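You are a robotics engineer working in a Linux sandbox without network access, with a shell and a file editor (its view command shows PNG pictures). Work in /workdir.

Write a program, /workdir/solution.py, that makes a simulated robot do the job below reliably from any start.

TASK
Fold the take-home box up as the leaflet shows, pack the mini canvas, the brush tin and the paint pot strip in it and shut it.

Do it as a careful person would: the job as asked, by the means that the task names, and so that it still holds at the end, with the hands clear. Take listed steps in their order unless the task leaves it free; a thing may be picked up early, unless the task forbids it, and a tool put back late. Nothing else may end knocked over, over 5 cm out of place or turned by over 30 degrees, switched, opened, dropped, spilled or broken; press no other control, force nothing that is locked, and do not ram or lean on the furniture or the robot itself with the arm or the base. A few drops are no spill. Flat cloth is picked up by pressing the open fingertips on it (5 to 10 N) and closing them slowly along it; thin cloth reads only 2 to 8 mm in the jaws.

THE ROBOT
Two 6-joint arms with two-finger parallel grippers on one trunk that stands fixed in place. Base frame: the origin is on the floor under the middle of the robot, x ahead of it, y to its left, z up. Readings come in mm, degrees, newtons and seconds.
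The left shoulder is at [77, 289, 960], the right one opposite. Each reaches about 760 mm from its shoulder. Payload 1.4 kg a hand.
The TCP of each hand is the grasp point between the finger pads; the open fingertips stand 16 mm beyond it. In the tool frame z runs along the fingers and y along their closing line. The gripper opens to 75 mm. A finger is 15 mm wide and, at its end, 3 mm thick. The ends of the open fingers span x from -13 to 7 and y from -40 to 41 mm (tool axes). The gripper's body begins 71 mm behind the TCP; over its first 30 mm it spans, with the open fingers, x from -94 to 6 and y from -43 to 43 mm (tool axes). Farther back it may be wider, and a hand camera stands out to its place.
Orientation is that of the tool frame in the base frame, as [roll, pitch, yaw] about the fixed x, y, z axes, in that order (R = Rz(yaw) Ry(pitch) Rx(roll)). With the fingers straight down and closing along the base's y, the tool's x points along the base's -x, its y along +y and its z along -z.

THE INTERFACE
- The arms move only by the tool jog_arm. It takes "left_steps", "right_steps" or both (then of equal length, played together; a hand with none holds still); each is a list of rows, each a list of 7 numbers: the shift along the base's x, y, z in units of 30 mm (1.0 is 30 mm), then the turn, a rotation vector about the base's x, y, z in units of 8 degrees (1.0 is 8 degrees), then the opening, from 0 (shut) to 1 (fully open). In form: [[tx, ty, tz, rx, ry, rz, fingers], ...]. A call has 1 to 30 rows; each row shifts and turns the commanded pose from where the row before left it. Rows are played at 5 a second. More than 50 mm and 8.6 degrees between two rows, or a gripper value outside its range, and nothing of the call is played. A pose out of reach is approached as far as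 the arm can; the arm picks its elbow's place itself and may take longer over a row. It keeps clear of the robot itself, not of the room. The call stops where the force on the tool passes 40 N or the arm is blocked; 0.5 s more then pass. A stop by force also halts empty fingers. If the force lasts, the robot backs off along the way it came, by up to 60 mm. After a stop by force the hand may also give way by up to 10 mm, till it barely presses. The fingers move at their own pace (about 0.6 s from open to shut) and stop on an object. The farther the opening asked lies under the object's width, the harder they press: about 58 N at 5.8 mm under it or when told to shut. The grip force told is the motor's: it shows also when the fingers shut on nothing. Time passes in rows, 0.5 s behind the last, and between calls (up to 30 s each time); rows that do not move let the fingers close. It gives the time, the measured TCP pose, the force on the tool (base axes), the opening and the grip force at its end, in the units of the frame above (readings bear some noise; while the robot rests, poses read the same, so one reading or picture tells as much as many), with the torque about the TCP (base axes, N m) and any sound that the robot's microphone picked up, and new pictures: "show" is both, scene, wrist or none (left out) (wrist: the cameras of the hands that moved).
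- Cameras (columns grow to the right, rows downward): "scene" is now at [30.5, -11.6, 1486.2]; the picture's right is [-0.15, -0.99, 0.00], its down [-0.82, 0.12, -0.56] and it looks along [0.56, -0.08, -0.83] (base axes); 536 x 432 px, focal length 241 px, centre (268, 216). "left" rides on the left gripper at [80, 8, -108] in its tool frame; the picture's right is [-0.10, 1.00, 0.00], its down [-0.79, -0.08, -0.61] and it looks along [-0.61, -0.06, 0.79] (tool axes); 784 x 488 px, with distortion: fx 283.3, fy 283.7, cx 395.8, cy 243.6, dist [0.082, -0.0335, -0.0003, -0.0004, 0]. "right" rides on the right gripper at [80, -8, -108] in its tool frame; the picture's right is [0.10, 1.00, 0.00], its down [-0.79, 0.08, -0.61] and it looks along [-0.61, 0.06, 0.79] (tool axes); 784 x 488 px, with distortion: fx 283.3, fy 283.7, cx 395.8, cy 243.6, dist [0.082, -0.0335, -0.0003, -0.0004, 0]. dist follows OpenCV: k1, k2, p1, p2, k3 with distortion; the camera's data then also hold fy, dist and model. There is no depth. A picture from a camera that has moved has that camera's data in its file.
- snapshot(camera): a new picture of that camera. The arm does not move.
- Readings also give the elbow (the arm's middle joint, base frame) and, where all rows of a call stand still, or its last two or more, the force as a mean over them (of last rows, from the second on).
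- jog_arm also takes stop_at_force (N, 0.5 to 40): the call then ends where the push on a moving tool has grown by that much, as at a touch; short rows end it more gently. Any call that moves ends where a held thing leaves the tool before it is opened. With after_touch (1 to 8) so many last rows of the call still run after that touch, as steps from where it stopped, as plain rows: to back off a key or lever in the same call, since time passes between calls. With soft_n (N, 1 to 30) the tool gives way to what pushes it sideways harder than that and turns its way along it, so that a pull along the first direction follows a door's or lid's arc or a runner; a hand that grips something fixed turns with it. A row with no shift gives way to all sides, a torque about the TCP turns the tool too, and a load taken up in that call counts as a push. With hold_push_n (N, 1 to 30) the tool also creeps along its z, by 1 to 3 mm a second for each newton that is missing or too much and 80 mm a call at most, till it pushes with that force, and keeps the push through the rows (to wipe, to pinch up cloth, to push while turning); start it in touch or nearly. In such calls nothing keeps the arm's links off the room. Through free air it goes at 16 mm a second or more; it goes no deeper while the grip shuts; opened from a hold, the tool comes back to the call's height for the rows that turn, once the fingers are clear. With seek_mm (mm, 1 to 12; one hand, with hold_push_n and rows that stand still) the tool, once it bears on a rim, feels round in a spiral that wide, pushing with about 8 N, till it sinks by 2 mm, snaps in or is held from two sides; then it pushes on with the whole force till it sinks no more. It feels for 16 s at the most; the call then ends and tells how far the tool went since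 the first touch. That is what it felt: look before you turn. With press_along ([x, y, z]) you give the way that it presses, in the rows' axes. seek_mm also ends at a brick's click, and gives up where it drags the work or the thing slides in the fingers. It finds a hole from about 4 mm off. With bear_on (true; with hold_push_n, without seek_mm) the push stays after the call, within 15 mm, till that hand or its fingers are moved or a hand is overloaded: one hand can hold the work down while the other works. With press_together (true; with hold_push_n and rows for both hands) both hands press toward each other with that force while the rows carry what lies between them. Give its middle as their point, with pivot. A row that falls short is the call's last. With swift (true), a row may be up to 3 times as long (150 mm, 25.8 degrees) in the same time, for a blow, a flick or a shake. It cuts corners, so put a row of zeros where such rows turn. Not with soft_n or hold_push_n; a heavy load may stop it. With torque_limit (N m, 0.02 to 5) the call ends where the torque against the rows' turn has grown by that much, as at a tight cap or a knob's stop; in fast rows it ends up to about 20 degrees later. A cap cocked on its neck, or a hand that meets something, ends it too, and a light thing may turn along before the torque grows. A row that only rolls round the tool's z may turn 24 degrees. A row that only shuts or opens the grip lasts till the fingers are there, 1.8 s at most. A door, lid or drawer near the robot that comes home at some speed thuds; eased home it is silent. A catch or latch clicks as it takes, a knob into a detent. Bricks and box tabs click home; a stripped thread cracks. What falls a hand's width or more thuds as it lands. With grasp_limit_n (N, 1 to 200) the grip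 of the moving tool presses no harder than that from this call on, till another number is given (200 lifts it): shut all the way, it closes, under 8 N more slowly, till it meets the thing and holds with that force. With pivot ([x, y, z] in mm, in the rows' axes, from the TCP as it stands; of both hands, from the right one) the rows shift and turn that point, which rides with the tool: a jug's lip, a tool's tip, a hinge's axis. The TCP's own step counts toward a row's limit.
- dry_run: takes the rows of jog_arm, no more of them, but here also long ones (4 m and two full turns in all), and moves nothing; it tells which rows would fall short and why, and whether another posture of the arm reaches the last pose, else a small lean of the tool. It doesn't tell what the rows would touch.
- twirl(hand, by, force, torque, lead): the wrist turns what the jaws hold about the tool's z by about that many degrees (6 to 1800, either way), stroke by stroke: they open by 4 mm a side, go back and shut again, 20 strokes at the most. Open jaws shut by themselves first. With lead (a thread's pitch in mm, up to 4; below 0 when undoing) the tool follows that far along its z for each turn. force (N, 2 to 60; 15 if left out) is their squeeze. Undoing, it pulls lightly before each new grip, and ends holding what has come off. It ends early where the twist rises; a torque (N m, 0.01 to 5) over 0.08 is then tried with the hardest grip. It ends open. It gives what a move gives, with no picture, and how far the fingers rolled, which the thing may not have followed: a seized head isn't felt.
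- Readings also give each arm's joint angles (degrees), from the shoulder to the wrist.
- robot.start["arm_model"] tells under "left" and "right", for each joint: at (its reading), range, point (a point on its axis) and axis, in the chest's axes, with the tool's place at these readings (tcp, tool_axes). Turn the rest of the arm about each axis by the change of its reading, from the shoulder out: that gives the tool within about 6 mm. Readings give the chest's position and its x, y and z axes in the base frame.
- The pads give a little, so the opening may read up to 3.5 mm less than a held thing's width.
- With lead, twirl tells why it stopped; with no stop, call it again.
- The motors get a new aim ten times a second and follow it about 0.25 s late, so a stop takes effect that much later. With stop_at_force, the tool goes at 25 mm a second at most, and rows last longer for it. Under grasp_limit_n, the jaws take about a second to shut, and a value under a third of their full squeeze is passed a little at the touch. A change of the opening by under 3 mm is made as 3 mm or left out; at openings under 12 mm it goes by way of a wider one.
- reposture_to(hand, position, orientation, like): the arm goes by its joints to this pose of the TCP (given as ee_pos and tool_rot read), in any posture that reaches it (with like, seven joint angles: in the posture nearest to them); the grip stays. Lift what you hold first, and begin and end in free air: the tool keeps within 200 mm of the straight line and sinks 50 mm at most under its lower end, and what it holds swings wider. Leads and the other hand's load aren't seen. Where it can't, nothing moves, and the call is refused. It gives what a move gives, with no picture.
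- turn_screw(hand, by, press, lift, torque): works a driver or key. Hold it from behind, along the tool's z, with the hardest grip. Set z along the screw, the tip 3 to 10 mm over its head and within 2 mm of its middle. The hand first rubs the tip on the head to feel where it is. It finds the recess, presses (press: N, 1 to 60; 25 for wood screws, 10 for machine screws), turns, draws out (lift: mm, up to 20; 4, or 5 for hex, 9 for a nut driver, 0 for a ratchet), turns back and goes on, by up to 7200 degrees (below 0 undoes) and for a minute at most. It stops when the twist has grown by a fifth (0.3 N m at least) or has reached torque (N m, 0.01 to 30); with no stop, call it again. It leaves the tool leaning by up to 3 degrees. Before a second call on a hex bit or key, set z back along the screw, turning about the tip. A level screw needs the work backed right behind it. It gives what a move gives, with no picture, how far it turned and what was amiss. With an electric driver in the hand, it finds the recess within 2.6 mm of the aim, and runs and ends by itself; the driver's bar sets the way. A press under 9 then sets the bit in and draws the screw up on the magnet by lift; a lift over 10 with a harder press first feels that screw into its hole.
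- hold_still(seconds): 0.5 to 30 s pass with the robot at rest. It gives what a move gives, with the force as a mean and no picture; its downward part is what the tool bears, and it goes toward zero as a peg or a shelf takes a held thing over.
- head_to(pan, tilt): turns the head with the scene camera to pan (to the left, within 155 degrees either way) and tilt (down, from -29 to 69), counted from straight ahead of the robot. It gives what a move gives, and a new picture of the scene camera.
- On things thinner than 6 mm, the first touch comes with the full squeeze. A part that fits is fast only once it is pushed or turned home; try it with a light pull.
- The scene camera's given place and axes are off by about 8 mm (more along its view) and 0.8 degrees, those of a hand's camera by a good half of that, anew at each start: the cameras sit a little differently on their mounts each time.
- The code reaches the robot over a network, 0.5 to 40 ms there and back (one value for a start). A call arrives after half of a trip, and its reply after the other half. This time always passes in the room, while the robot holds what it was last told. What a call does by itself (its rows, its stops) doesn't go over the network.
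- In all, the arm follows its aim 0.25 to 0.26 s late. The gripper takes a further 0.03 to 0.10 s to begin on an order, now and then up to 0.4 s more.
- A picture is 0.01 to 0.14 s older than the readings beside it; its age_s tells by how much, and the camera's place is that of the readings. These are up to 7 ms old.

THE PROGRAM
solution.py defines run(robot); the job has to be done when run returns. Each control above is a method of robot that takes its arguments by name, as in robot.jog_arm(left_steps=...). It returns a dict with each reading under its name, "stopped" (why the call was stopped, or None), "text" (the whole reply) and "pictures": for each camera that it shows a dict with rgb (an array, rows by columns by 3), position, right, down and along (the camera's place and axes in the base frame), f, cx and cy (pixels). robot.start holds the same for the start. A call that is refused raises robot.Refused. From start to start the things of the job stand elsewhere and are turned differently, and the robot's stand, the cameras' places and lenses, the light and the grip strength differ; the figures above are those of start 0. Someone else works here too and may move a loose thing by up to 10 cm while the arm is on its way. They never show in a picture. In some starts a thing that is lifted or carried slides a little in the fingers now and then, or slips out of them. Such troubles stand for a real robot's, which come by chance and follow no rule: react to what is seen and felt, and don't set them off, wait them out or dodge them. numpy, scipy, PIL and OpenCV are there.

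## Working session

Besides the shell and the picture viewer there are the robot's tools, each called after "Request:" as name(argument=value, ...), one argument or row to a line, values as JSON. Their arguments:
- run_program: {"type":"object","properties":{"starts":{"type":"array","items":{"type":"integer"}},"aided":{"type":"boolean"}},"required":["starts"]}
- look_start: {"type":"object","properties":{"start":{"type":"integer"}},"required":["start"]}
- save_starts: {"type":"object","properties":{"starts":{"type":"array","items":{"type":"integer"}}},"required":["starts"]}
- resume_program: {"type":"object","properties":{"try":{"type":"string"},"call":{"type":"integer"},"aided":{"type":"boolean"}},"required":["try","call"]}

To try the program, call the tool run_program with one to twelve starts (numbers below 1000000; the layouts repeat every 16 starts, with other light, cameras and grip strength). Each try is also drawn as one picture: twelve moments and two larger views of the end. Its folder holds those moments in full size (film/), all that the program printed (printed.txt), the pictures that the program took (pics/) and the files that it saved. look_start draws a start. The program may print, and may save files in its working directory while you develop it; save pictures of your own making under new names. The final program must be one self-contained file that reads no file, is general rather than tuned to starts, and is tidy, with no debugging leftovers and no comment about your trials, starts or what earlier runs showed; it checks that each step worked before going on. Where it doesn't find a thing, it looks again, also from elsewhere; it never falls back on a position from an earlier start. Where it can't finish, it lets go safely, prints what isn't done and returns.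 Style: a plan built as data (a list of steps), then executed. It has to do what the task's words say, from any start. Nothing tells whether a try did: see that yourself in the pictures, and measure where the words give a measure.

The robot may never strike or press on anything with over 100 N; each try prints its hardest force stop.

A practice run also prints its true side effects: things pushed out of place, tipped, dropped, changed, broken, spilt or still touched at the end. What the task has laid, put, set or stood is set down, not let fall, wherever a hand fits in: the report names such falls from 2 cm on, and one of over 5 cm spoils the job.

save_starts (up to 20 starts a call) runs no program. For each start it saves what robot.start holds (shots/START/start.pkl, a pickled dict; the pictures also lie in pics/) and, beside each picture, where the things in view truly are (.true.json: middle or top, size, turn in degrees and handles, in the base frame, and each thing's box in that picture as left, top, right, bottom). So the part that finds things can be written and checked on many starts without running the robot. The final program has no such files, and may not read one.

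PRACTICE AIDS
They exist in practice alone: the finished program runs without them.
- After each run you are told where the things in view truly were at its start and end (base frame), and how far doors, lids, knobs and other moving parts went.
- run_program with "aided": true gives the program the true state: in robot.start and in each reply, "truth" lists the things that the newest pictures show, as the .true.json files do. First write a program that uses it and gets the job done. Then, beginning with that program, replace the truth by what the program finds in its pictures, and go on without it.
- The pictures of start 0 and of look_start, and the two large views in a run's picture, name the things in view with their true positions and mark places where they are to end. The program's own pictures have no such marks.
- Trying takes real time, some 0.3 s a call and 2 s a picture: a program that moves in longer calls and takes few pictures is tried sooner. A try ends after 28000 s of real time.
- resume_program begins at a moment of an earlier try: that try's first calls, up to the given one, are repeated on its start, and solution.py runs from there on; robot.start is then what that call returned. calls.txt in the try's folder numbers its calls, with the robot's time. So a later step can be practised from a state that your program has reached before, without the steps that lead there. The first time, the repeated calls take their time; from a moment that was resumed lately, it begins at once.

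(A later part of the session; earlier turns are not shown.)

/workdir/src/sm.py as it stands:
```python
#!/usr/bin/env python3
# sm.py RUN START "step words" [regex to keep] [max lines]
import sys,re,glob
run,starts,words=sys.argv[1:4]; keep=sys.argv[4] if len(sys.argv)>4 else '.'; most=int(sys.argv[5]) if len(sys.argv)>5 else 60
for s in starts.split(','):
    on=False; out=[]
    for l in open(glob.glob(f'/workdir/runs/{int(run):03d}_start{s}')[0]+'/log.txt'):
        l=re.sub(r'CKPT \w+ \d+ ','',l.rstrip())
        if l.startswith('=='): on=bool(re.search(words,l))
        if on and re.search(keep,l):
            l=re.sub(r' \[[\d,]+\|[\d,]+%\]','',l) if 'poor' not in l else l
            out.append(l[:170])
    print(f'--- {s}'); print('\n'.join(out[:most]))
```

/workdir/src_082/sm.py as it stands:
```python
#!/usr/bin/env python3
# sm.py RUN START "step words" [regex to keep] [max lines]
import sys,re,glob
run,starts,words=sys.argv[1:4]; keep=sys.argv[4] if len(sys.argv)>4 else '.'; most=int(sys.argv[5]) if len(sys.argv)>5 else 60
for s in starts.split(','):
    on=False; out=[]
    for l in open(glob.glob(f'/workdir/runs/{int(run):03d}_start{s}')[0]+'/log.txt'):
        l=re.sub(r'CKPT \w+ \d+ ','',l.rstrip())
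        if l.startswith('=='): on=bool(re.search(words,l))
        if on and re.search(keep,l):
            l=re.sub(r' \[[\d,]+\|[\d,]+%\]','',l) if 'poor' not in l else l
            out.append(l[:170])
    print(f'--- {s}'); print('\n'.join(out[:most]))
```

```bash
cd /workdir/src; python3 sm.py 83 17,18,19,21,26,27 "front wall" " up | open |curl|low|shut|iron" 12 | cut -c1-165; python3 sm.py 82 6,9,10,5,14 "front wall" "curl 1[1-6]|low|shut|iron|click" 8 | cut -c1-160
```

```text
--- 17
== fold the front wall up and roll it over  t=787
532 up l 18,-97,47 e=0,0,1/0,0,0 F=2,-4,1 g=0.0/37 fearN=88 fearF=88 front=83
534 open l 17,-73,65 e=-1,5,4/1,1,-0 F=-0,-6,-2 g=60.4/2 sideF=81 fearN=102 fearF=105 front=92
537 curl 60 x=[-0.  -2.1  0.1] l 19,-68,62 e=0,7,5/1,1,-1 F=-2,-1,-1 g=56.8/1 sideF=80 fearN=106 fearF=115 front=94 top=45
540 curl 75 x=[ 0.3 -3.6  1.1] l 16,-71,52 e=-2,2,0/0,1,-0 F=-2,2,1 g=53.6/1 sideN=79 fearN=110 fearF=108 front=91 top=62 inner=8
543 curl 90 x=[ 0.1 -3.9  0.3] l 18,-68,50 e=0,4,4/1,-0,-0 F=-2,-1,10 g=50.4/1 sideN=82 sideF=83 fearN=115 fearF=113 front=93 top=66 inner=13
546 curl 100 x=[-0.2 -4.  -1.2] l 18,-67,49 e=0,4,5/1,-1,-0 F=-2,-2,18 g=47.6/1 sideN=84 sideF=84 top=63 inner=24
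549 curl 110 x=[-0.6 -4.  -3.5] l 18,-67,49 e=0,5,9/2,-1,-0 F=-1,-2,19 g=44.8/1 sideN=86 sideF=85 inner=27
552 curl 120 x=[-0.9 -3.  -5.6] l 19,-67,49 e=0,6,13/2,-1,-0 F=-0,-2,22 g=42.0/2 front=91 inner=31
555 curl 130 x=[-0.9 -1.8 -6.6] l 19,-68,48 e=0,6,15/2,-0,-0 F=-0,-3,22 g=40.0/9 sideN=88 sideF=87 fearF=111 top=54 inner=47
558 curl 145 x=[-0.8 -0.9 -7.5] l 18,-71,46 e=0,7,20/2,0,0 F=-1,-1,21 g=34.8/16 sideN=89 fearN=111 fearF=107 top=39 inner=70
561 curl 160 x=[-0.2 -0.9 -2.6] l 17,-80,6 e=-1,3,-16/0,0,-0 F=2,-2,3 g=23.6/2 sideF=88 fearN=90 fearF=90 front=89 top=79 inner=85
--- 18
== fold the front wall up and roll it over  t=994
679 up l 22,-98,42 e=4,-1,-4/-0,-1,-0 F=0,-3,-2 g=0.0/45 fearN=87 fearF=86 front=80
681 open l 19,-72,66 e=1,6,4/2,1,-1 F=-0,-6,-2 g=60.3/1 fearN=105 fearF=102 front=93
684 curl 60 x=[ 0.1 -2.1  0.6] l 18,-69,59 e=0,6,2/1,1,-1 F=0,-2,-1 g=56.7/1 sideN=78 fearN=112 fearF=107 top=45 inner=3
687 curl 75 x=[ 0.3 -3.5  1.5] l 16,-70,51 e=-2,2,-1/1,0,-0 F=1,-0,2 g=53.7/1 sideF=78 fearF=112 top=59 inner=8
690 curl 90 x=[ 0.2 -3.5  0.2] l 17,-68,52 e=-1,3,5/2,-1,-0 F=-1,-2,12 g=50.1/2 sideN=81 sideF=81 fearN=116 fearF=116 top=63 inner=13
693 curl 100 x=[-0.  -3.3 -2.2] l 17,-68,52 e=-1,3,8/2,-1,-0 F=-1,-4,19 g=47.1/2 top=59 inner=24
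696 curl 110 x=[-0.3 -3.1 -5.5] l 17,-67,53 e=-1,4,12/3,-1,-0 F=-0,-3,20 g=44.4/0 sideN=83 sideF=83 inner=29
699 curl 120 x=[-0.4 -1.7 -6.9] l 18,-67,53 e=-1,5,16/3,-2,-0 F=-2,-5,25 g=41.4/1 top=56 inner=34
702 curl 130 x=[-0.4 -1.  -7.7] l 17,-67,53 e=-1,7,20/4,-1,-0 F=-1,-4,25 g=40.2/10 sideF=85 top=53 inner=41
705 curl 145 x=[-0.3 -0.5 -8.6] l 16,-70,53 e=-2,7,26/3,-0,-0 F=2,-5,22 g=34.8/18 sideN=85 fearN=114 fearF=115 front=92 top=44 inner=54
708 curl 160 x=[-0.3 -0.2 -9.4] l 16,-73,53 e=-1,8,32/3,0,0 F=1,-4,19 g=26.4/15 sideF=86 fearN=112 fearF=113 top=46
--- 19
== fold the front wall up and roll it over  t=781
534 up l 20,-101,37 e=2,-4,-10/-2,-0,0 F=0,-4,-3 g=0.0/39 fearN=84 fearF=86 front=76
536 open l 17,-72,70 e=-1,6,9/1,1,-1 F=1,-6,-1 g=60.0/1 sideF=77 fearN=105 fearF=106 front=94 top=39
539 curl 60 x=[ 0.3 -2.5  0.3] l 17,-68,61 e=-1,7,4/1,1,-0 F=-1,-2,-0 g=57.0/1 fearN=108 fearF=108 top=46
542 curl 75 x=[ 0.7 -3.7  0.9] l 16,-70,53 e=-2,2,1/0,1,0 F=-3,2,3 g=53.4/1 sideN=77 sideF=79 fearN=112 front=91 top=62 inner=7
545 curl 90 x=[ 0.7 -4.1  0.2] l 17,-68,49 e=-2,3,3/1,-0,-0 F=-1,-1,12 g=49.8/2 sideN=81 sideF=82 fearN=119 fearF=114 front=93 top=65 inner=13
548 curl 100 x=[ 0.5 -3.9 -1.5] l 17,-68,49 e=-1,3,6/2,-1,-0 F=-3,-1,18 g=47.1/2 sideN=83 sideF=84 fearN=120 inner=18
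551 curl 110 x=[ 0.3 -3.8 -4. ] l 18,-68,49 e=-0,4,8/2,-1,-0 F=-2,-1,20 g=44.4/1 sideN=85 sideF=85 inner=24
554 curl 120 x=[-0.  -2.6 -5.9] l 17,-68,48 e=-1,5,12/2,-1,0 F=-1,-1,21 g=41.7/3 sideN=87 sideF=87 front=91 top=68
557 curl 130 x=[-0.2 -1.5 -6.9] l 17,-68,48 e=-1,6,16/2,-1,-0 F=-2,-1,24 g=40.2/12 sideN=88 top=64 inner=32
560 curl 145 x=[-0.3 -0.5 -7.9] l 17,-71,48 e=-1,7,22/2,-1,0 F=-2,-1,23 g=34.8/14 sideN=90 sideF=88 fearF=113 top=56 inner=46
563 curl 160 x=[-0.5  0.1 -8.6] l 18,-75,48 e=0,7,26/2,0,0 F=3,-6,19 g=27.3/18 sideN=91 fearN=116 fearF=110 top=42 inner=67
--- 21
== fold the front wall up and roll it over  t=580
385 up l 19,-96,47 e=1,1,1/0,-0,-0 F=0,-4,-2 g=0.0/35 sideN=75 sideF=72 fearN=90 fearF=92 front=85 top=40
387 open l 22,-73,66 e=4,5,4/1,0,-1 F=-0,-6,-2 g=59.5/1 fearN=104 fearF=105 front=94 top=38
390 curl 60 x=[-0.4 -2.2  0.3] l 21,-69,60 e=3,6,3/1,0,-1 F=3,-4,2 g=56.6/1 fearN=110 fearF=110 top=46
393 curl 75 x=[-0.5 -3.9  1.1] l 19,-68,52 e=1,4,-0/1,0,-1 F=4,-2,4 g=53.8/2 sideN=78 sideF=77 fearN=116 fearF=118 top=60 inner=7
396 curl 90 x=[-1.  -3.5 -0.7] l 20,-69,53 e=2,2,6/1,-1,-1 F=3,-3,11 g=50.2/2 sideN=80 sideF=79 fearN=119 fearF=121 top=63 inner=11
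399 curl 100 x=[-1.7 -2.9 -3.6] l 20,-68,53 e=2,3,10/2,-2,-0 F=3,-5,18 g=47.4/1 sideN=81 sideF=80 fearN=121 fearF=122 inner=14
402 curl 110 x=[-1.9 -1.7 -6.3] l 21,-68,54 e=2,4,14/2,-2,-0 F=3,-6,23 g=44.5/1 sideF=82 top=64 inner=16
405 curl 120 x=[-1.6 -0.5 -7.3] l 21,-67,54 e=3,5,18/3,-2,0 F=3,-8,24 g=41.3/0 sideN=83 fearN=123 fearF=124 inner=18
408 curl 130 x=[-1.3 -0.2 -7.9] l 21,-67,55 e=3,7,22/3,-1,0 F=-0,-5,26 g=38.7/2 sideF=84 inner=21
411 curl 145 x=[-1.1 -0.2 -8.7] l 21,-69,54 e=3,9,27/3,-1,0 F=3,-6,23 g=35.8/23 sideN=85 top=61 inner=28
414 curl 160 x=[-0.8  0.  -9.6] l 20,-72,54 e=2,10,33/3,-0,0 F=-1,-1,23 g=25.0/8 front=92 top=69 inner=18
--- 26
== fold the front wall up and roll it over  t=716
499 up l 15,-94,51 e=-3,3,5/1,1,0 F=0,-3,-2 g=0.0/41 sideN=72 fearN=98 fearF=92 front=89 top=41
501 open l 16,-75,63 e=-2,3,2/1,1,0 F=-0,-6,-2 g=60.2/2 fearN=103 fearF=103 front=92
504 curl 60 x=[ 0.  -1.5  0.2] l 18,-71,60 e=0,4,3/1,1,-0 F=3,-5,2 g=56.4/1 sideN=73 sideF=81 fearN=108 fearF=115 front=93 top=48
507 curl 75 x=[ 0.3 -3.1  1.3] l 16,-70,52 e=-2,3,0/1,1,0 F=-1,1,1 g=53.5/1 sideN=78 fearN=115 fearF=110 top=64 inner=6
510 curl 90 x=[ 0.2 -2.8  0.1] l 18,-69,50 e=-0,2,3/1,-0,-0 F=-3,-3,14 g=49.7/2 sideN=82 sideF=83 fearN=119 fearF=111 top=66 inner=15
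513 curl 100 x=[-0.  -2.3 -1.8] l 18,-69,49 e=-0,2,5/2,-1,-0 F=-1,-3,17 g=47.0/2 sideN=84 sideF=85 fearN=120 front=92 inner=23
516 curl 110 x=[-0.3 -1.8 -4.4] l 18,-69,49 e=0,3,9/2,-1,-0 F=-1,-4,20 g=44.0/1 sideN=87 sideF=87 top=69
519 curl 120 x=[-0.6 -1.1 -6.5] l 19,-68,49 e=0,5,13/2,-1,0 F=-2,-3,23 g=41.0/0 sideN=89 inner=25
522 curl 130 x=[-0.6 -0.4 -7. ] l 18,-68,48 e=-0,6,16/2,-1,0 F=-2,-1,24 g=39.7/9 sideN=90 sideF=88 top=66 inner=34
525 curl 145 x=[-0.5  0.  -7.7] l 18,-71,47 e=-0,7,20/2,-1,0 F=-2,-1,23 g=34.8/19 sideN=92 fearN=119 fearF=108 top=55 inner=52
528 curl 160 x=[-0.5  0.5 -8.4] l 18,-75,46 e=-0,7,24/2,-0,0 F=1,-3,20 g=27.3/22 fearN=111 fearF=99 front=91 top=27 inner=89
--- 27
== fold the front wall up and roll it over  t=987
660 up l 22,-102,34 e=4,-4,-12/-2,-1,1 F=-0,-2,-3 g=0.0/41 fearN=84 front=73
662 open l 15,-72,69 e=-3,6,8/2,2,-0 F=0,-6,-2 g=59.6/2 fearN=106 fearF=106 front=94 top=38
665 curl 60 x=[ 0.  -2.1 -0.2] l 17,-67,64 e=-1,8,7/2,1,-0 F=-0,-3,3 g=56.8/2 sideN=73 sideF=73 fearN=110 fearF=111 top=43
668 curl 75 x=[ 0.4 -4.   0.5] l 14,-66,55 e=-3,6,3/1,1,0 F=2,-2,5 g=53.2/1 sideN=76 sideF=76 fearN=118 fearF=118 front=95 top=56 inner=7
671 curl 90 x=[ 0.5 -3.4 -1.9] l 16,-68,55 e=-3,4,9/2,0,-0 F=-2,-1,13 g=49.6/2 sideN=78 sideF=78 fearN=123 fearF=122 top=60 inner=11
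674 curl 100 x=[ 0.5 -2.4 -5.8] l 16,-67,56 e=-2,4,13/2,-1,0 F=1,-6,20 g=46.8/2 sideN=79 sideF=79 fearN=124 fearF=124 top=61 inner=13
677 curl 110 x=[ 0.2 -0.7 -7.3] l 17,-66,57 e=-1,5,17/3,-1,0 F=-0,-8,23 g=43.8/0 fearN=126 fearF=126 top=62 inner=15
680 curl 120 x=[ 0.   0.2 -8.1] l 17,-66,58 e=-1,7,22/3,-1,-0 F=-0,-7,24 g=40.4/0 sideN=81 sideF=81 fearN=127 fearF=127 top=64
683 curl 130 x=[-0.   0.1 -8.6] l 17,-66,58 e=-1,9,26/3,-0,0 F=-0,-6,22 g=37.2/0 inner=16
686 curl 145 x=[-0.  -0.3 -9.3] l 17,-65,58 e=-1,12,32/4,-0,0 F=-0,-5,22 g=31.0/0 sideF=82 fearN=131 fearF=129 top=68 inner=13
689 curl 160 x=[-0.2 -0.8 -9.9] l 18,-63,58 e=-0,17,36/5,0,0 F=-1,-1,23 g=24.6/4 sideN=82 front=94 top=73 inner=8
--- 6
422 curl 110 l 18,-94,17 e=1,-20,-26/-6,0,1 F=-1,4,4 g=42.9/2 sideN=88 sideF=89 fearN=90 fearF=90 front=89 top=80 inner=87
424 curl 120 l 19,-93,13 e=1,-18,-25/-5,0,0 F=3,0,5 g=42.9/2
426 curl 130 l 19,-90,12 e=1,-14,-21/-4,-0,0 F=3,-1,3 g=38.1/2
428 curl 145 l 18,-87,11 e=0,-8,-17/-3,-0,0 F=3,-2,1 g=32.3/1 top=79 inner=90
430 curl 160 l 16,-84,21 e=-2,-2,-5/-1,1,0 F=-2,5,0 g=25.1/1 top=73
435 low l 21,-83,10 e=3,-2,-8/-0,-0,-0 F=-1,3,2 g=24.9/1 inner=94
442 shut l 21,-88,15 e=2,-0,-5/-0,-1,0 F=2,2,-0 g=8.8/34 front=90 top=70 inner=111
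444 ironed l 21,-86,13 e=3,2,1/-0,-1,0 F=1,1,22 g=8.8/34
--- 9
668 curl 110 l 17,-91,17 e=-1,-17,-26/-5,0,0 F=2,1,4 g=45.2/2 front=89 top=83 inner=82
670 curl 120 l 17,-89,15 e=-1,-14,-23/-4,0,0 F=2,1,5 g=41.5/2
672 curl 130 l 17,-87,15 e=-1,-12,-18/-3,0,0 F=3,-1,4 g=37.7/2 inner=84
674 curl 145 l 17,-85,14 e=-1,-6,-14/-2,0,0 F=2,-1,3 g=32.0/1 top=82
676 curl 160 l 17,-82,13 e=-1,1,-12/-1,1,0 F=-2,6,-1 g=24.1/2 inner=85
681 low l 18,-81,14 e=0,-0,-4/-0,0,0 F=-4,7,-2 g=27.5/1 top=80 inner=84
688 shut l 18,-84,21 e=-0,4,1/1,0,0 F=-3,7,-0 g=8.8/29 top=72 inner=108
690 ironed l 18,-83,1 e=-0,5,-11/1,0,-0 F=1,3,20 g=9.5/10 top=79 inner=102
--- 10
554 curl 110 l 16,-67,48 e=-2,4,5/1,-1,0 F=1,2,13 g=45.1/4 sideN=92 sideF=89 fearN=119 fearF=106 front=88 top=78 inner=22
556 curl 120 l 17,-67,47 e=-1,5,10/2,-1,0 F=1,1,14 g=43.7/13 top=77 inner=26
558 curl 130 l 17,-68,47 e=-1,6,14/2,-1,0 F=1,-1,12 g=40.3/15 sideF=88 fearN=118 fearF=102 top=67 inner=38
560 curl 145 l 17,-70,46 e=-1,7,18/3,-1,0 F=1,-2,12 g=34.8/16 sideF=83 fearN=115 fearF=94 front=90 top=44 inner=67
562 curl 160 l 15,-75,46 e=-3,6,21/3,-0,1 F=1,2,5 g=27.4/17 fearN=105 fearF=89 front=89 top=22 inner=99
567 low l 17,-73,43 e=-1,7,25/2,-0,0 F=1,-2,26 g=27.8/8 fearN=103 top=32 inner=92
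574 shut l 14,-83,40 e=-4,5,20/1,1,1 F=-2,5,5 g=8.5/31 sideN=88 sideF=88 fearN=90 front=90 top=58 inner=120
576 ironed l 15,-83,1 e=-3,4,-11/1,0,1 F=-1,3,22 g=9.6/4 top=74 inner=106
--- 5
438 curl 110 l 14,-67,56 e=-4,5,13/2,0,0 F=2,2,16 g=43.0/4 sideN=84 sideF=84 top=68
440 curl 120 l 14,-82,51 e=-4,-8,14/-2,0,0 F=2,-0,18 g=40.6/2 sideN=91 sideF=90 fearN=102 fearF=93 front=76 top=89 inner=19
442 curl 130 l 15,-81,51 e=-3,-6,18/-1,0,0 F=-1,2,16 g=39.2/10 inner=21
444 curl 145 l 15,-82,51 e=-3,-4,23/-0,0,0 F=-1,1,15 g=32.5/7 fearN=98 fearF=91 front=78 top=86 inner=23
446 curl 160 l 14,-85,51 e=-3,-3,26/-0,1,0 F=-3,3,10 g=25.5/9 fearN=95 fearF=90 front=79
451 low l 16,-85,49 e=-2,-4,31/-0,1,0 F=-2,-4,29 g=25.5/9 fearN=92
458 shut l 15,-81,53 e=-3,7,33/2,1,-0 F=-2,2,11 g=0.0/20 sideN=88 sideF=88 fearN=96 fearF=96 front=91 top=79 inner=10
461 ironed l 15,-82,55 e=0,0,1/0,-0,0 F=-0,-0,6 g=0.0/20 fearF=90 top=77 inner=7
--- 14
577 curl 110 l 14,-76,55 e=-4,-4,12/-0,1,-0 F=2,2,16 g=44.9/1 sideN=89 sideF=89 fearN=88 front=72 top=93 inner=12
579 curl 120 l 14,-78,54 e=-4,-5,16/-0,1,-0 F=1,0,18 g=41.7/5 top=94
581 curl 130 l 14,-78,53 e=-4,-3,21/0,1,-0 F=-0,2,17 g=38.8/6 inner=13
583 curl 145 l 15,-78,53 e=-3,0,25/1,0,-0 F=1,-1,14 g=32.3/4
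585 curl 160 l 13,-77,53 e=-5,4,28/2,1,0 F=-1,4,9 g=25.0/3 inner=12
590 low l 15,-75,52 e=-3,6,34/2,1,0 F=2,-2,27 g=25.0/4
597 shut l 13,-80,52 e=-4,7,32/2,2,-0 F=2,-2,8 g=0.0/42 fearN=90 fearF=90 front=76 top=96 inner=8
600 ironed l 14,-79,54 e=0,0,1/0,-0,0 F=1,-3,5 g=0.0/41
```

```bash
cd /workdir/src; python3 sm.py 83 23,27 "wing" "." 42 | cut -c1-160
```

```text
--- 23
== fold the far wing up t=910
621 stroke wingF from 7: 56 0 1 score 4
623 aim r 1.0,-0.1,-0.5,-0.2,-3.4,-1.6
629 landed -5 v1 w-5.3 r -109,238,3 e=-4,-2,2/-1,-2,-0 F=4,-0,23 g=38.2/0
631 tipped False w-12.3 r -104,236,11 e=-1,-3,-2/-1,0,1 F=-1,0,15 g=31.2/0
636 glance off=3.1,-1.8,-0.3 fearN:90/86 top:46/36 inner:25/35 wingF:7/0 box=332,-156,732,184,0
638 landed -7 v0 w-5.3 r -121,239,2 e=-15,-1,2/-0,2,0 F=2,-0,21 g=38.2/0
640 tipped False w-9.0 r -113,237,12 e=-9,-2,-0/-1,2,1 F=-4,0,10 g=34.5/0 box=330,-155,732,183,0
645 unexplained front 59 box=326,-153,732,183,0
645 glance off=5.3,-1.5,-0.3 fearN:90/86 top:46/36 inner:25/35 wingF:7/0
647 landed -3 v1 w-5.0 r -108,240,2 e=-2,1,-0/-0,-1,-1 F=2,-1,22 g=38.5/0 box=328,-152,732,183,0
649 tipped False w-12.0 r -101,239,10 e=2,-1,-2/-0,-0,-0 F=-1,-1,16 g=31.5/0
654 unexplained front 60
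654 glance off=4.2,-1.8,-0.3 fearN:90/86 top:46/36 inner:25/35 wingF:7/0
656 landed -5 v0 w-5.5 r -116,241,2 e=-10,1,1/-0,1,0 F=3,0,20 g=38.0/0
658 tipped False w-9.3 r -112,240,12 e=-8,-0,-1/-1,2,1 F=-3,1,11 g=34.2/0 box=330,-153,732,183,0
663 unexplained front 59 box=327,-151,732,183,0
663 glance off=3.4,-2.2,-0.4 fearN:90/86 top:46/36 inner:25/35 wingF:7/0
670 unexplained front 59
670 look off=3.8,-3.1,-0.5 sideN:74/77 top:44/36 inner:22/35
670 stroke wingF from 1: 56 0 -1 score 4
672 aim r 0.6,0.0,0.1,-0.6,0.1,-1.1
678 landed -5 v1 w-5.7 r -110,241,1 e=-4,1,-0/-0,1,0 F=5,3,24 g=37.8/0
680 tipped False w-12.7 r -106,242,11 e=-3,1,-1/0,2,-0 F=-2,1,14 g=30.8/0
685 unexplained front 60
685 glance off=3.2,-3.4,0.2 fearN:90/86 top:45/36 inner:23/35
687 landed -7 v0 w-6.5 r -120,244,1 e=-13,4,1/0,2,-0 F=3,1,22 g=37.0/0
689 tipped False w-10.0 r -115,243,12 e=-11,3,-1/1,4,-0 F=-5,-1,12 g=33.5/0
694 unexplained front 60 box=323,-150,732,181,0
694 glance off=3.9,-2.7,-0.1 fearN:90/86 top:45/36 inner:23/35
696 landed -3 v1 w-3.7 r -108,238,1 e=-2,-1,-1/-1,0,-0 F=3,1,22 g=39.8/6
698 tipped True w-4.7 r -104,238,14 e=-0,-2,1/-1,1,-0 F=-1,1,18 g=38.8/16 wingF=29
700 top w-11.7 r -96,238,20 e=1,-2,-1/0,2,1 F=2,2,14 g=31.8/0 flap=38 wingF=10 box=330,-147,732,180,0
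703 caught 29 r -117,241,5 e=-14,1,2/1,4,0 F=-3,-2,11 g=39.2/11 flap=57 wingF=8 box=331,-149,732,182,0
705 tilted r -97,240,25 e=-4,0,3/-0,3,0 F=0,1,15 g=39.0/10 flap=39 wingF=63 box=328,-148,732,181,0
710 reached 101 r -97,241,28 e=-8,1,12/1,5,1 F=-0,0,16 g=32.0/19 flap=44 wingF=66
712 caught 54 r -113,242,5 e=-16,2,2/1,4,1 F=-3,-2,10 g=37.8/10 flap=57 wingF=34 box=330,-150,732,182,0
714 tilted r -94,240,25 e=-3,0,5/1,3,1 F=1,1,15 g=29.5/9 flap=44 wingF=96
   ! 716 stopped in row 2 (right hand): the held thing left the tool; the comma right hand out of reach, approached as far as the arm can: r
719 reached 132 r -89,239,17 e=-1,1,1/0,0,0 F=-1,-0,2 g=11.8/1 flap=47 wingF=138 box=335,-150,732,183,0
721 caught 73 r -105,242,4 e=-15,2,1/1,3,-0 F=-3,-0,12 g=24.2/0 flap=57 wingF=80 box=337,-152,732,183,0
723 tilted r -90,242,11 e=-3,1,-3/1,-0,0 F=-5,0,10 g=9.2/0 flap=46 wingF=138
--- 27
== fold the far wing up t=1291
877 stroke wingF from 1: 56 -25 1 score 1
879 aim r 0.6,0.2,-0.3,0.7,-0.1,-1.7
883 landed -5 v0 w-4.7 r -112,212,-1 e=-5,-2,-2/-1,0,0 F=1,0,20 g=38.8/0
885 tipped False w-9.5 r -102,212,9 e=1,-3,-3/-0,-0,0 F=-3,-0,9 g=34.0/0 box=366,-159,732,186,0
890 unexplained front 58 box=363,-157,732,185,0
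890 glance off=1.4,-3.2,0.7 sideN:79/62 front:81/61 top:52/41 inner:125/3
892 landed -7 v1 w-5.1 r -117,216,-1 e=-11,1,-1/0,2,-0 F=3,1,21 g=38.4/0
894 tipped False w-12.1 r -102,213,9 e=2,-2,-4/-0,-1,1 F=-4,1,8 g=31.4/0 box=354,-153,732,184,0
899 glance off=0.2,-1.6,0.1 sideN:79/62 fearF:85/91 top:54/41 inner:128/3 box=351,-152,732,184,0
901 landed -3 v0 w-3.9 r -106,214,-1 e=0,-1,-3/-1,-1,0 F=1,2,20 g=39.6/6 box=349,-151,732,184,0
903 tipped True w-4.7 r -102,214,11 e=2,-1,-1/0,-1,0 F=-4,1,11 g=38.8/15 wingF=28
905 top w-4.7 r -93,215,19 e=4,-1,-2/1,-1,-0 F=2,-3,15 g=38.8/21 wingF=58
908 caught 29 r -104,213,2 e=-2,-2,-0/-0,0,0 F=-2,-2,8 g=38.8/9 wingF=26
910 tilted r -89,214,18 e=3,-1,-3/0,-1,-0 F=1,-2,14 g=36.0/9 wingF=83
   ! 913 stopped in row 3 (right hand): the held thing left the tool; the comma
916 reached 129 r -86,214,13 e=-2,1,2/0,1,0 F=-1,-1,2 g=13.4/1 wingF=134 box=363,-153,732,185,0
918 caught 72 r -93,213,1 e=-3,-2,-2/0,0,1 F=-2,-2,9 g=15.6/10 wingF=92
920 tilted r -86,215,6 e=-1,-0,-5/0,-1,1 F=-4,-0,10 g=10.4/0 wingF=137
920 TROUBLE the right hand cannot reach [ 451. -352.  746.] [ -8.  51. 158. -89.  79. -93.]
927 look off=1.5,-2.1,-0.1 sideN:58/62 fearF:86/91 top:52/41 inner:122/3 wingF:1/77 wingF=77 box=358,-155,732,185,0
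927 stroke wingF from 1: 56 -25 -1 score 6
929 aim r 0.5,-0.3,-0.1,0.0,0.8,1.2
935 landed -5 v1 w-4.3 r -101,217,-4 e=5,2,-5/1,-0,-0 F=5,2,30 g=39.2/0 box=360,-155,732,185,0
937 tipped False w-11.3 r -99,219,9 e=5,4,-3/1,2,-0 F=-2,0,15 g=32.2/0
942 unexplained wingF 1
942 glance off=0.8,-2.2,0.4 sideN:58/62 fearF:84/91 top:54/41 inner:125/3 wingF:0/77
942 TROUBLE the box is not where it was
949 unexplained wingF 1 box=357,-154,731,184,0
949 look off=2.2,-1.8,0.5 sideN:58/62 fearF:85/91 top:52/41 inner:122/3 wingF:3/77
949 stroke wingF from 3: 56 -25 -1 score 6
951 aim r 0.5,-0.5,-0.1,-0.3,0.8,1.0
   ! 952 stopped in row 4 (right hand): the force on the tool passed its limit
955 landed -5 v0 w-3.9 r -95,217,-0 e=11,2,-1/0,-4,-0 F=4,3,26 g=39.6/0
957 tipped False w-7.5 r -94,218,9 e=9,3,-2/1,-2,-1 F=-2,1,14 g=36.0/0
962 unexplained wingF 3
962 glance off=2.0,-3.6,-0.1 sideN:57/62 fearF:84/91 top:51/41 inner:121/3 wingF:13/76
962 TROUBLE the box is not where it was
969 unexplained wingF 3
969 look off=1.4,-2.3,-0.0 sideN:58/62 top:52/41 inner:122/3 wingF:-1/76
969 stroke wingF from -1: 56 -25 -1 score 6
971 aim r 0.3,-0.4,-0.0,0.4,0.5,1.0
```

```bash
cd /workdir/src; python3 sm.py 83 17,19,21,26 "wing|flap|keep|back wall|shut" "==|over|look|TROUBLE|FAIL|reached|closed" 44 | cut -c1-140
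```

```text
--- 17
== fold the flap in t=1039
737 reached 97 r -3,331,22 e=0,0,0/0,-0,0 F=0,-1,2 g=35.2/3
745 reached 122 r -4,323,12 e=-4,3,0/-1,-0,0 F=0,2,12 g=18.0/22 fearN=117 flap=120
753 look off=-1.7,-1.8,0.4 sideN:86/67 fearN:111/117 fearF:106/119 bearF:99/94 top:48/40 inner:75/80 flap=67 box=377,-148,731,180,0
== fold the far wing up t=1101
802 look off=-1.5,-2.0,0.6 sideN:87/67 fearN:110/116 fearF:106/119 bearF:99/94 top:47/40 inner:75/79 wingF:5/0 front=49
838 reached 103 r -90,237,20 e=0,0,0/-0,0,0 F=4,-1,16 g=30.4/11 wingF=89 box=356,-142,732,173,0
844 TROUBLE the right hand cannot reach [ 403. -381.  750.] [ -5.  52. 161. -88.  94. -93.]
851 look off=-0.3,-1.0,1.1 fearN:102/108 top:48/39 inner:66/75 flap:63/67 wingF:5/61 top=39 wingF=61 box=363,-137,731,168,0
876 look off=-0.8,-2.0,0.5 sideN:64/67 fearN:103/108 top:48/39 inner:67/75 wingF:20/61
889 reached 111 r -89,214,23 e=-0,0,0/0,0,0 F=-0,-0,2 g=26.0/5 wingF=99
897 reached 130 r -79,211,9 e=5,-4,1/1,0,1 F=-2,-2,15 g=12.0/22 wingF=129
905 reached 137 r -79,212,7 e=4,-3,0/1,0,1 F=-5,-3,14 g=7.2/26 wingF=136
913 look off=-0.9,-1.8,0.9 top:48/39 inner:67/74 wingF=79 box=397,-149,732,178,0
== fold the far wing in t=1359
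928 look off=-0.3,-1.9,0.4 top:48/39 inner:67/74 wingF:75/79
937 over 91 r -55,237,18 e=2,-3,-2/-1,-1,1 F=-5,-1,8 g=59.6/0 wingF=101
939 over 129 r -46,236,15 e=-0,-4,-2/-1,0,1 F=-1,-1,15 g=37.6/0 wingF=130
941 over 168 r -47,236,6 e=-8,-3,-1/-1,-0,1 F=1,-1,18 g=16.4/0 wingF=168
950 look off=-0.3,-2.0,0.1 sideN:64/67 top:48/39 inner:68/74 wingF=98 box=381,-144,732,179,0
== fold the near wing up t=1413
962 look off=-1.1,-1.2,0.7 sideN:64/67 top:47/38 inner:67/73 fearN=104 fearF=101 inner=73 box=410,-180,731,176,0
982 closed g13 r 84,269,19 e=10,-1,3/1,-1,1 F=8,-0,19 g=41.6/6
994 closed g20 r 64,270,10 e=6,-1,-1/1,0,0 F=7,0,19 g=18.0/0 wingN=139
1006 look off=0.2,-1.4,0.4 sideN:63/67 bearF:98/94 top:47/38 inner:67/73
== fold the near wing in t=1500
  File "solution.py", line 1533, in fold_over
FAILED fold the near wing in: SystemError('time cap') ['fold the front wall up'] t=1505
--- 19
== fold the flap in t=1006
724 reached 122 r -1,322,16 e=0,0,0/0,-0,0 F=1,1,2 g=19.5/1 flap=127 box=384,-164,731,179,0
732 look off=2.8,-2.2,-0.4 sideN:83/62 fearN:91/108 fearF:85/109 bearF:99/94 top:48/76 inner:126/104 front=54 inner=104 flap=73
== fold the far wing up t=1056
744 look off=2.1,-2.6,-0.4 sideN:84/62 fearN:92/108 fearF:88/110 bearF:99/94 top:47/76 inner:126/104 box=379,-147,731,180,0
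783 reached 131 r -85,212,15 e=-2,0,2/0,1,-0 F=-0,-1,1 g=12.3/1 wingF=131 box=380,-143,732,178,0
791 reached 143 r -83,213,9 e=1,0,-1/0,-0,0 F=-1,-0,1 g=3.3/4 wingF=144
799 look off=0.9,-1.6,0.3 sideN:82/62 fearN:93/112 fearF:85/114 bearF:99/94 top:46/76 inner:124/102 wingF:80/84 fearN=112 front=52 inner=102
== fold the far wing in t=1162
807 over 94 r -52,241,18 e=4,1,-2/-0,-1,0 F=-3,-0,9 g=58.2/0 fearF=114 wingF=104
809 over 131 r -43,240,15 e=2,0,-2/0,-0,1 F=2,-1,18 g=37.8/0 wingF=130
811 over 168 r -44,240,6 e=-5,-0,-0/0,0,1 F=1,1,21 g=17.4/0 wingF=168
820 look off=1.2,-2.0,0.3 sideN:83/62 fearN:94/113 fearF:85/115 bearN:90/94 bearF:98/94 top:45/76 inner:124/102 wingF=99
== fold the near wing up t=1198
834 look off=2.5,-2.1,-0.3 sideN:83/62 fearN:92/113 fearF:86/115 bearN:90/94 bearF:97/93 top:46/76 inner:125/101 fearN=113 fearF=115 box=384
847 look off=1.6,-2.0,0.2 sideN:82/62 fearN:91/114 fearF:84/116 bearF:97/93 top:45/76 inner:125/101 box=384,-209,731,176,0
886 reached 84 r 96,236,20 e=0,0,0/0,0,-0 F=-2,1,1 g=37.5/2 fearF=119
895 reached 138 r 81,237,6 e=-2,-3,0/-1,-0,-1 F=3,2,11 g=2.4/26 fearF=120 wingN=139
903 look off=1.4,-1.3,-0.5 sideN:82/62 fearN:92/118 fearF:99/121 top:46/75 inner:125/99 wingN:87/80
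== fold the near wing in t=1321
== keep the near back ear in t=1321
== keep the far back ear in t=1321
== fold the back wall up t=1321
== shut the lid t=1321
--- 21
== fold the flap in t=805
577 look off=-0.3,-3.3,0.4 sideN:88/65 fearN:94/86 bearF:98/94 top:52/42 inner:121/18 front=58 box=377,-144,731,180,0
616 reached 124 r -2,318,16 e=0,0,1/0,0,0 F=1,-0,2 g=18.2/2 flap=126 box=376,-146,731,181,0
624 look off=1.0,-3.0,0.2 sideN:87/65 fearN:94/86 bearF:98/94 top:52/42 inner:122/17 flap=72
== fold the far wing up t=891
664 reached 137 r -87,212,11 e=-1,-0,2/-0,0,0 F=-1,-0,3 g=8.0/1 wingF=146 box=387,-146,732,182,0
672 look off=0.8,-3.3,0.3 sideN:84/65 fearN:93/86 bearF:98/94 top:53/42 inner:122/17 wingF:79/83 wingF=83
== fold the far wing in t=965
687 look off=1.5,-3.0,-0.2 sideN:85/65 fearN:94/85 bearF:99/94 top:52/42 inner:121/17 wingF:77/83
696 over 93 r -49,242,19 e=8,2,-2/-1,1,0 F=0,-2,16 g=59.2/0 wingF=113 box=377,-136,732,183,0
698 over 130 r -39,242,12 e=7,2,-5/-0,2,1 F=8,-4,27 g=37.8/0 wingF=139
700 over 168 r -41,240,3 e=-1,0,-4/0,1,0 F=3,-0,24 g=17.0/0 wingF=170
709 look off=0.9,-2.4,0.4 sideN:86/65 fearN:93/85 bearF:98/94 top:52/42 inner:121/17 wingF=100
== fold the near wing up t=1019
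723 look off=-0.1,-3.3,0.3 sideN:85/65 fearN:90/85 bearF:98/94 top:53/42 inner:120/17 front=55 box=392,-179,731,180,0
737 look off=1.7,-3.2,-0.7 sideN:84/65 fearN:90/85 fearF:85/89 bearF:98/94 top:52/42 inner:120/17 fearN=85 box=393,-190,731,180,0
785 look off=-0.2,-2.0,-0.5 sideN:84/65 fearN:91/85 fearF:85/89 bearN:91/94 bearF:98/94 top:52/42 inner:120/17 wingN:7/0 fearF=89
833 look off=-1.1,-2.0,-0.4 sideN:85/65 sideF:63/67 fearN:92/85 fearF:85/89 bearN:90/94 bearF:98/94 top:52/42 inner:120/17 wingN:7/0
876 look off=0.1,-1.7,-0.5 sideN:84/65 sideF:63/67 fearN:91/85 fearF:85/89 bearN:90/94 bearF:98/94 top:52/42 inner:119/17 wingN:7/0
910 closed g13 r 83,268,20 e=9,-2,3/-1,-3,-0 F=11,1,16 g=43.5/6 wingN=72 box=399,-181,732,182,0
922 closed g17 r 64,267,9 e=5,-2,-1/-1,-2,-1 F=7,-0,16 g=13.4/0 wingN=142
934 look off=-1.7,-1.3,0.7 sideN:82/65 sideF:63/67 fearN:90/85 bearF:97/93 top:52/42 inner:119/17
== fold the near wing in t=1328
946 look off=-2.5,-2.5,0.8 sideN:82/65 sideF:62/67 fearN:91/85 bearF:97/93 top:53/42 inner:119/17 box=394,-195,731,182,0
952 over 93 r 60,238,18 e=4,-2,-1/-0,-1,0 F=7,-0,17 g=57.3/0 wingN=102
954 over 130 r 51,239,16 e=4,-1,-0/-1,-1,-0 F=7,-1,17 g=37.1/0 wingN=130
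956 over 168 r 48,239,6 e=7,-1,-1/0,-1,-0 F=-1,2,14 g=18.9/0 wingN=168
965 look off=-2.9,-2.1,0.4 sideN:82/65 sideF:61/67 fearN:91/85 top:53/42 inner:119/17 wingN=99
== keep the near back ear in t=1372
== keep the far back ear in t=1372
== fold the back wall up t=1372
== shut the lid t=1372
--- 26
== fold the flap in t=933
705 reached 128 r -2,320,14 e=-0,0,0/0,0,0 F=1,-0,1 g=15.4/1 flap=135 box=379,-162,732,185,0
713 look off=0.6,-0.2,0.3 sideN:85/69 flap=73
== fold the far wing up t=983
726 look off=0.9,-0.4,0.6 sideN:85/69 bearF:98/93 front=57 box=381,-149,731,185,0
765 reached 132 r -83,214,13 e=-1,-0,2/0,0,0 F=-0,-0,-0 g=11.6/1 wingF=138 box=375,-148,732,187,0
772 reached 136 r -87,213,9 e=-1,0,1/0,0,0 F=-1,0,1 g=8.6/1
780 look off=0.7,0.3,0.5 sideN:84/69 fearN:84/88 bearF:98/93 wingF:74/78 wingF=78
== fold the far wing in t=1088
788 over 90 r -53,239,18 e=4,-1,-2/-0,-1,0 F=-5,-1,9 g=59.9/0 wingF=99 box=370,-146,732,185,0
790 over 129 r -43,239,14 e=3,-1,-3/-1,-0,0 F=-1,-2,14 g=38.3/0 wingF=127
792 over 168 r -41,238,6 e=-1,-2,-1/-0,-0,0 F=2,-2,21 g=16.7/0 wingF=167 box=368,-146,732,185,0
801 look off=1.0,-0.0,-0.1 sideN:85/69 fearN:82/88 wingF=98
== fold the near wing up t=1124
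815 look off=1.9,0.4,-0.4 sideN:85/69 fearN:81/88 bearF:93/88 bearF=88 front=54 box=391,-198,731,183,0
849 closed g13 r 82,238,20 e=3,-2,-1/0,-2,1 F=7,-2,16 g=45.9/3
860 closed g16 r 80,241,16 e=1,0,1/-0,-0,0 F=2,-0,0 g=33.8/1 wingN=76 box=395,-191,732,187,0
873 closed g20 r 57,242,10 e=1,2,-0/1,-1,1 F=7,1,20 g=18.1/0 wingN=140
885 look off=2.2,1.0,0.2 sideN:83/69 fearN:80/88 fearF=88
== fold the near wing in t=1249
894 TROUBLE the box has moved
903 look off=1.7,0.3,0.2 wingF:93/98
923 look off=2.2,1.7,0.8 wingF:93/98 front=53 top=42 inner=43 box=390,-206,731,185,0
932 over 92 r 56,244,16 e=-1,4,-1/1,1,0 F=6,-1,17 g=55.4/0 wingN=106
934 over 130 r 48,245,14 e=0,4,-0/1,-0,1 F=6,0,18 g=37.8/0 wingN=134
936 over 168 r 44,245,6 e=2,4,0/1,0,0 F=1,1,13 g=24.0/0 wingN=169
945 look off=1.6,-0.0,0.7 wingF:94/98 wingN=99
== keep the near back ear in t=1340
== keep the far back ear in t=1340
== fold the back wall up t=1340
== shut the lid t=1340
```

```bash
cd /workdir/src; python3 sm.py 83 22 "side" "." 70 | cut -c1-150; python3 sm.py 83 27 "near side" "stroke|landed|tipped|TROU|!|reached|closed|look" 40 | cut -c1-150
```

```text
--- 22
== fold the far side up t=151
100 stroke sideF from -0: 56 55 -1 score 2
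102 aim r 0.5,0.2,-0.1,2.4,-1.2,1.1
106 landed -5 v1 w-5.7 r -123,55,4 e=-7,0,3/0,2,0 F=4,0,22 g=47.6/0 box=381,-157,731,179,0
108 tipped False w-12.8 r -117,56,14 e=-4,1,-1/1,2,-1 F=-5,-1,9 g=40.5/0
113 glance off=2.7,0.6,0.5  box=376,-158,731,179,0
115 landed -7 v0 w-5.4 r -125,55,4 e=-10,-0,5/0,2,0 F=5,-1,23 g=47.9/0
117 tipped False w-9.1 r -119,57,15 e=-6,1,1/0,2,-1 F=-3,-0,10 g=44.2/0 box=372,-159,731,179,0
122 glance off=2.0,0.5,1.0  box=367,-159,731,178,0
124 landed -3 v1 w-5.0 r -116,54,4 e=-1,-1,2/0,-0,-0 F=3,-1,23 g=48.3/1
126 tipped True w-6.4 r -111,55,16 e=1,0,1/-0,0,-0 F=-3,0,14 g=46.9/16 sideF=29
128 top w-7.4 r -99,56,24 e=4,1,-1/-0,-0,0 F=-1,1,12 g=45.9/14 sideF=59 box=365,-160,731,178,0
131 caught 29 r -111,56,5 e=-1,1,2/0,1,-0 F=-3,0,10 g=46.6/8 sideF=27
133 tilted r -95,56,21 e=4,1,-3/0,-0,-0 F=-0,0,11 g=43.2/7 sideF=84
   ! 136 stopped in row 3 (right hand): the held thing left the tool; the comma
139 reached 125 r -88,55,15 e=-1,-1,2/-0,1,-0 F=-1,0,0 g=19.7/1 sideF=128 box=378,-158,731,177,0
141 caught 69 r -97,54,4 e=-1,-0,1/-1,0,-0 F=-1,2,14 g=17.0/1 sideF=85 box=380,-158,731,177,0
   ! 142 stopped in row 21 (right hand): the arm was blocked (hand on something
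144 tilted r -92,54,11 e=-1,-0,2/-0,0,-0 F=0,-0,1 g=16.0/0 sideF=131
146 reached 129 r -92,54,11 e=-1,-0,2/-0,0,-0 F=-1,0,1 g=16.0/1
154 unexplained bearF 0 sideF=76 box=377,-158,731,177,0
154 look off=1.6,1.3,1.0
== fold the near side up t=243
154 stroke sideN from 0: 40 -55 -1 score 6
156 aim r 0.4,-0.0,-0.1,-3.5,-2.8,-0.2
162 landed -5 v0 w-5.4 r 128,-46,3 e=13,9,2/1,-0,1 F=-3,2,24 g=47.9/0 box=368,-155,731,179,0
164 tipped False w-9.4 r 126,-47,15 e=13,8,1/1,-3,-2 F=1,0,26 g=43.9/0
169 glance off=2.8,2.2,1.1  box=371,-156,732,178,0
171 landed -7 v1 w-5.0 r 130,-49,3 e=15,6,3/1,-1,1 F=-2,-0,28 g=48.3/0
173 tipped False w-12.2 r 127,-51,15 e=14,4,0/-0,-3,-2 F=2,-0,26 g=41.1/0
178 glance off=2.3,2.3,0.3  box=376,-157,732,178,0
180 landed -3 v0 w-5.4 r 118,-51,3 e=3,5,1/-0,1,0 F=-6,1,24 g=47.9/0 box=380,-158,731,177,0
182 tipped False w-9.4 r 116,-52,15 e=4,3,0/-1,-1,-1 F=1,0,27 g=43.9/0
187 glance off=2.7,2.4,0.0
189 landed -5 v1 w-5.4 r 129,-48,2 e=14,7,2/1,-1,0 F=-3,0,28 g=47.9/0 box=377,-158,731,177,0
191 tipped False w-13.5 r 125,-49,14 e=12,6,-0/-0,-3,-2 F=2,1,26 g=39.8/0 box=375,-157,732,177,0
196 unexplained front 0 box=383,-159,732,176,0
196 unexplained fearN -0
196 glance off=2.2,1.6,0.7 fearN:12/0
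196 TROUBLE the box is not where it was
203 look off=2.2,1.2,0.5
203 stroke sideN from 0: 44 0 -1 score 1
205 poor aim [11|7%] r 0.0,0.1,-0.1,-0.4,0.0,0.1
   ! 212 stopped in row 1 (right hand): the force on the tool passed its limit
213 landed -5 v0 w0.8 r 128,17,2 e=1,1,0/0,-0,-0 F=1,1,4 g=54.1/0 box=377,-158,731,176,0
215 tipped False w-9.4 r 122,13,16 e=9,13,1/2,-5,-2 F=1,3,22 g=43.9/0
220 glance off=1.8,1.5,0.7  box=380,-158,732,176,0
222 landed -7 v1 w-5.7 r 123,3,2 e=7,3,3/0,-3,1 F=-3,-2,23 g=47.6/0
224 tipped False w-11.8 r 119,0,16 e=6,1,1/-1,-5,-3 F=1,0,24 g=41.5/0
229 unexplained sideN 0 box=384,-159,731,176,0
229 unexplained fearF 0
229 glance off=1.2,1.6,0.4
229 TROUBLE the box is not where it was
236 look off=1.6,1.3,0.2
236 stroke sideN from 0: 44 0 -1 score 2
238 aim r 0.6,-0.1,-0.0,-1.0,-2.0,-0.4
244 landed -5 v0 w-6.0 r 121,-7,2 e=6,-7,2/-2,-2,-0 F=-2,-2,20 g=47.3/1
   ! 245 stopped in row 5 (right hand): the force on the tool passed its limit
247 tipped False w-9.1 r 120,-8,5 e=0,-0,0/0,0,0 F=-0,-1,4 g=44.2/0 box=382,-157,731,176,0
252 glance off=1.2,1.6,0.8  box=389,-162,731,175,0
   ! 253 stopped in row 3 (right hand): the force on the tool passed its limit
255 landed -7 v1 w-6.4 r 120,8,1 e=5,7,1/2,-2,-0 F=-3,3,31 g=46.9/0
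257 tipped False w-10.5 r 115,3,15 e=3,3,0/-0,-2,-2 F=2,-1,22 g=42.8/0
262 unexplained sideN 0 box=392,-162,731,175,0
262 unexplained fearF 0
262 glance off=0.3,0.8,0.4
262 TROUBLE the box is not where it was
269 look off=1.6,0.5,0.2
271 aim r 0.1,0.6,-0.2,1.3,1.4,0.6
276 aim l -0.1,-0.3,-0.1,-1.0,-3.4,0.6
--- 27
   ! 253 stopped in row 4 (right hand): the force on the tool passed its limit
266 look off=1.6,-1.3,0.3  box=388,-160,732,190,0
289 look off=0.4,-1.1,0.4  box=380,-172,732,184,0
289 stroke sideN from 0: 50 -55 -1 score 3
   ! 296  right hand out of reach, approached as far as the arm can: r
   ! 297  right hand out of reach, approached as far as the arm can: r
297 landed -5 v0 w-3.9 r 116,-57,-1 e=0,0,0/0,0,0 F=-3,-2,7 g=49.4/5 sideN=1
   ! 298  right hand out of reach, approached as far as the arm can: r
299 tipped False w-8.1 r 119,-56,-1 e=0,0,0/0,0,0 F=-2,-1,5 g=45.2/4
   ! 300  right hand out of reach, approached as far as the arm can: r
   ! 306  right hand out of reach, approached as far as the arm can: r
   ! 307  right hand out of reach, approached as far as the arm can: r
307 landed -7 v1 w-4.7 r 118,-51,-1 e=0,0,0/0,0,0 F=0,-1,5 g=48.6/0 box=372,-175,732,185,0
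   ! 308  right hand out of reach, approached as far as the arm can: r
309 tipped False w-8.3 r 118,-51,-2 e=0,0,0/0,0,0 F=2,0,18 g=45.0/2
   ! 315  right hand out of reach, approached as far as the arm can: r
   ! 316  right hand out of reach, approached as far as the arm can: r
316 landed -3 v0 w-2.9 r 123,-51,2 e=0,0,0/0,0,0 F=-0,1,17 g=50.4/0 box=372,-174,732,185,0
   ! 317  right hand out of reach, approached as far as the arm can: r
318 tipped False w-8.9 r 121,-52,-1 e=0,0,0/0,0,0 F=-1,2,22 g=44.4/0
   ! 319  right hand out of reach, approached as far as the arm can: r
   ! 325  right hand out of reach, approached as far as the arm can: r
   ! 326  right hand out of reach, approached as far as the arm can: r
326 landed -5 v1 w-1.7 r 113,-77,-3 e=0,0,0/0,0,0 F=5,-4,21 g=51.6/18 sideN=2 box=377,-173,732,184,0
   ! 327  right hand out of reach, approached as far as the arm can: r
328 tipped False w-2.1 r 114,-74,-3 e=0,0,0/0,0,0 F=4,-7,21 g=51.2/16
   ! 329  right hand out of reach, approached as far as the arm can: r
   ! 336  right hand out of reach, approached as far as the arm can: r
342 look off=0.1,-0.4,0.5 sideN:4/1
365 look off=0.9,-0.4,0.1 sideN:4/1 sideF=73
365 stroke sideN from 4: 50 -55 -1 score 4
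   ! 371  right hand out of reach, approached as far as the arm can: r
   ! 372  right hand out of reach, approached as far as the arm can: r
372 landed -5 v0 w-3.3 r 119,-53,-2 e=0,0,0/0,0,0 F=3,-1,26 g=50.0/15 box=375,-173,732,185,0
   ! 373  right hand out of reach, approached as far as the arm can: r
374 tipped False w-3.3 r 119,-54,-2 e=0,0,0/0,0,0 F=-0,-1,21 g=50.0/16
   ! 375  right hand out of reach, approached as far as the arm can: r
   ! 381  right hand out of reach, approached as far as the arm can: r
   ! 382  right hand out of reach, approached as far as the arm can: r
382 landed -7 v1 w-3.3 r 116,-55,-1 e=0,0,0/0,0,0 F=2,3,16 g=50.0/10
```

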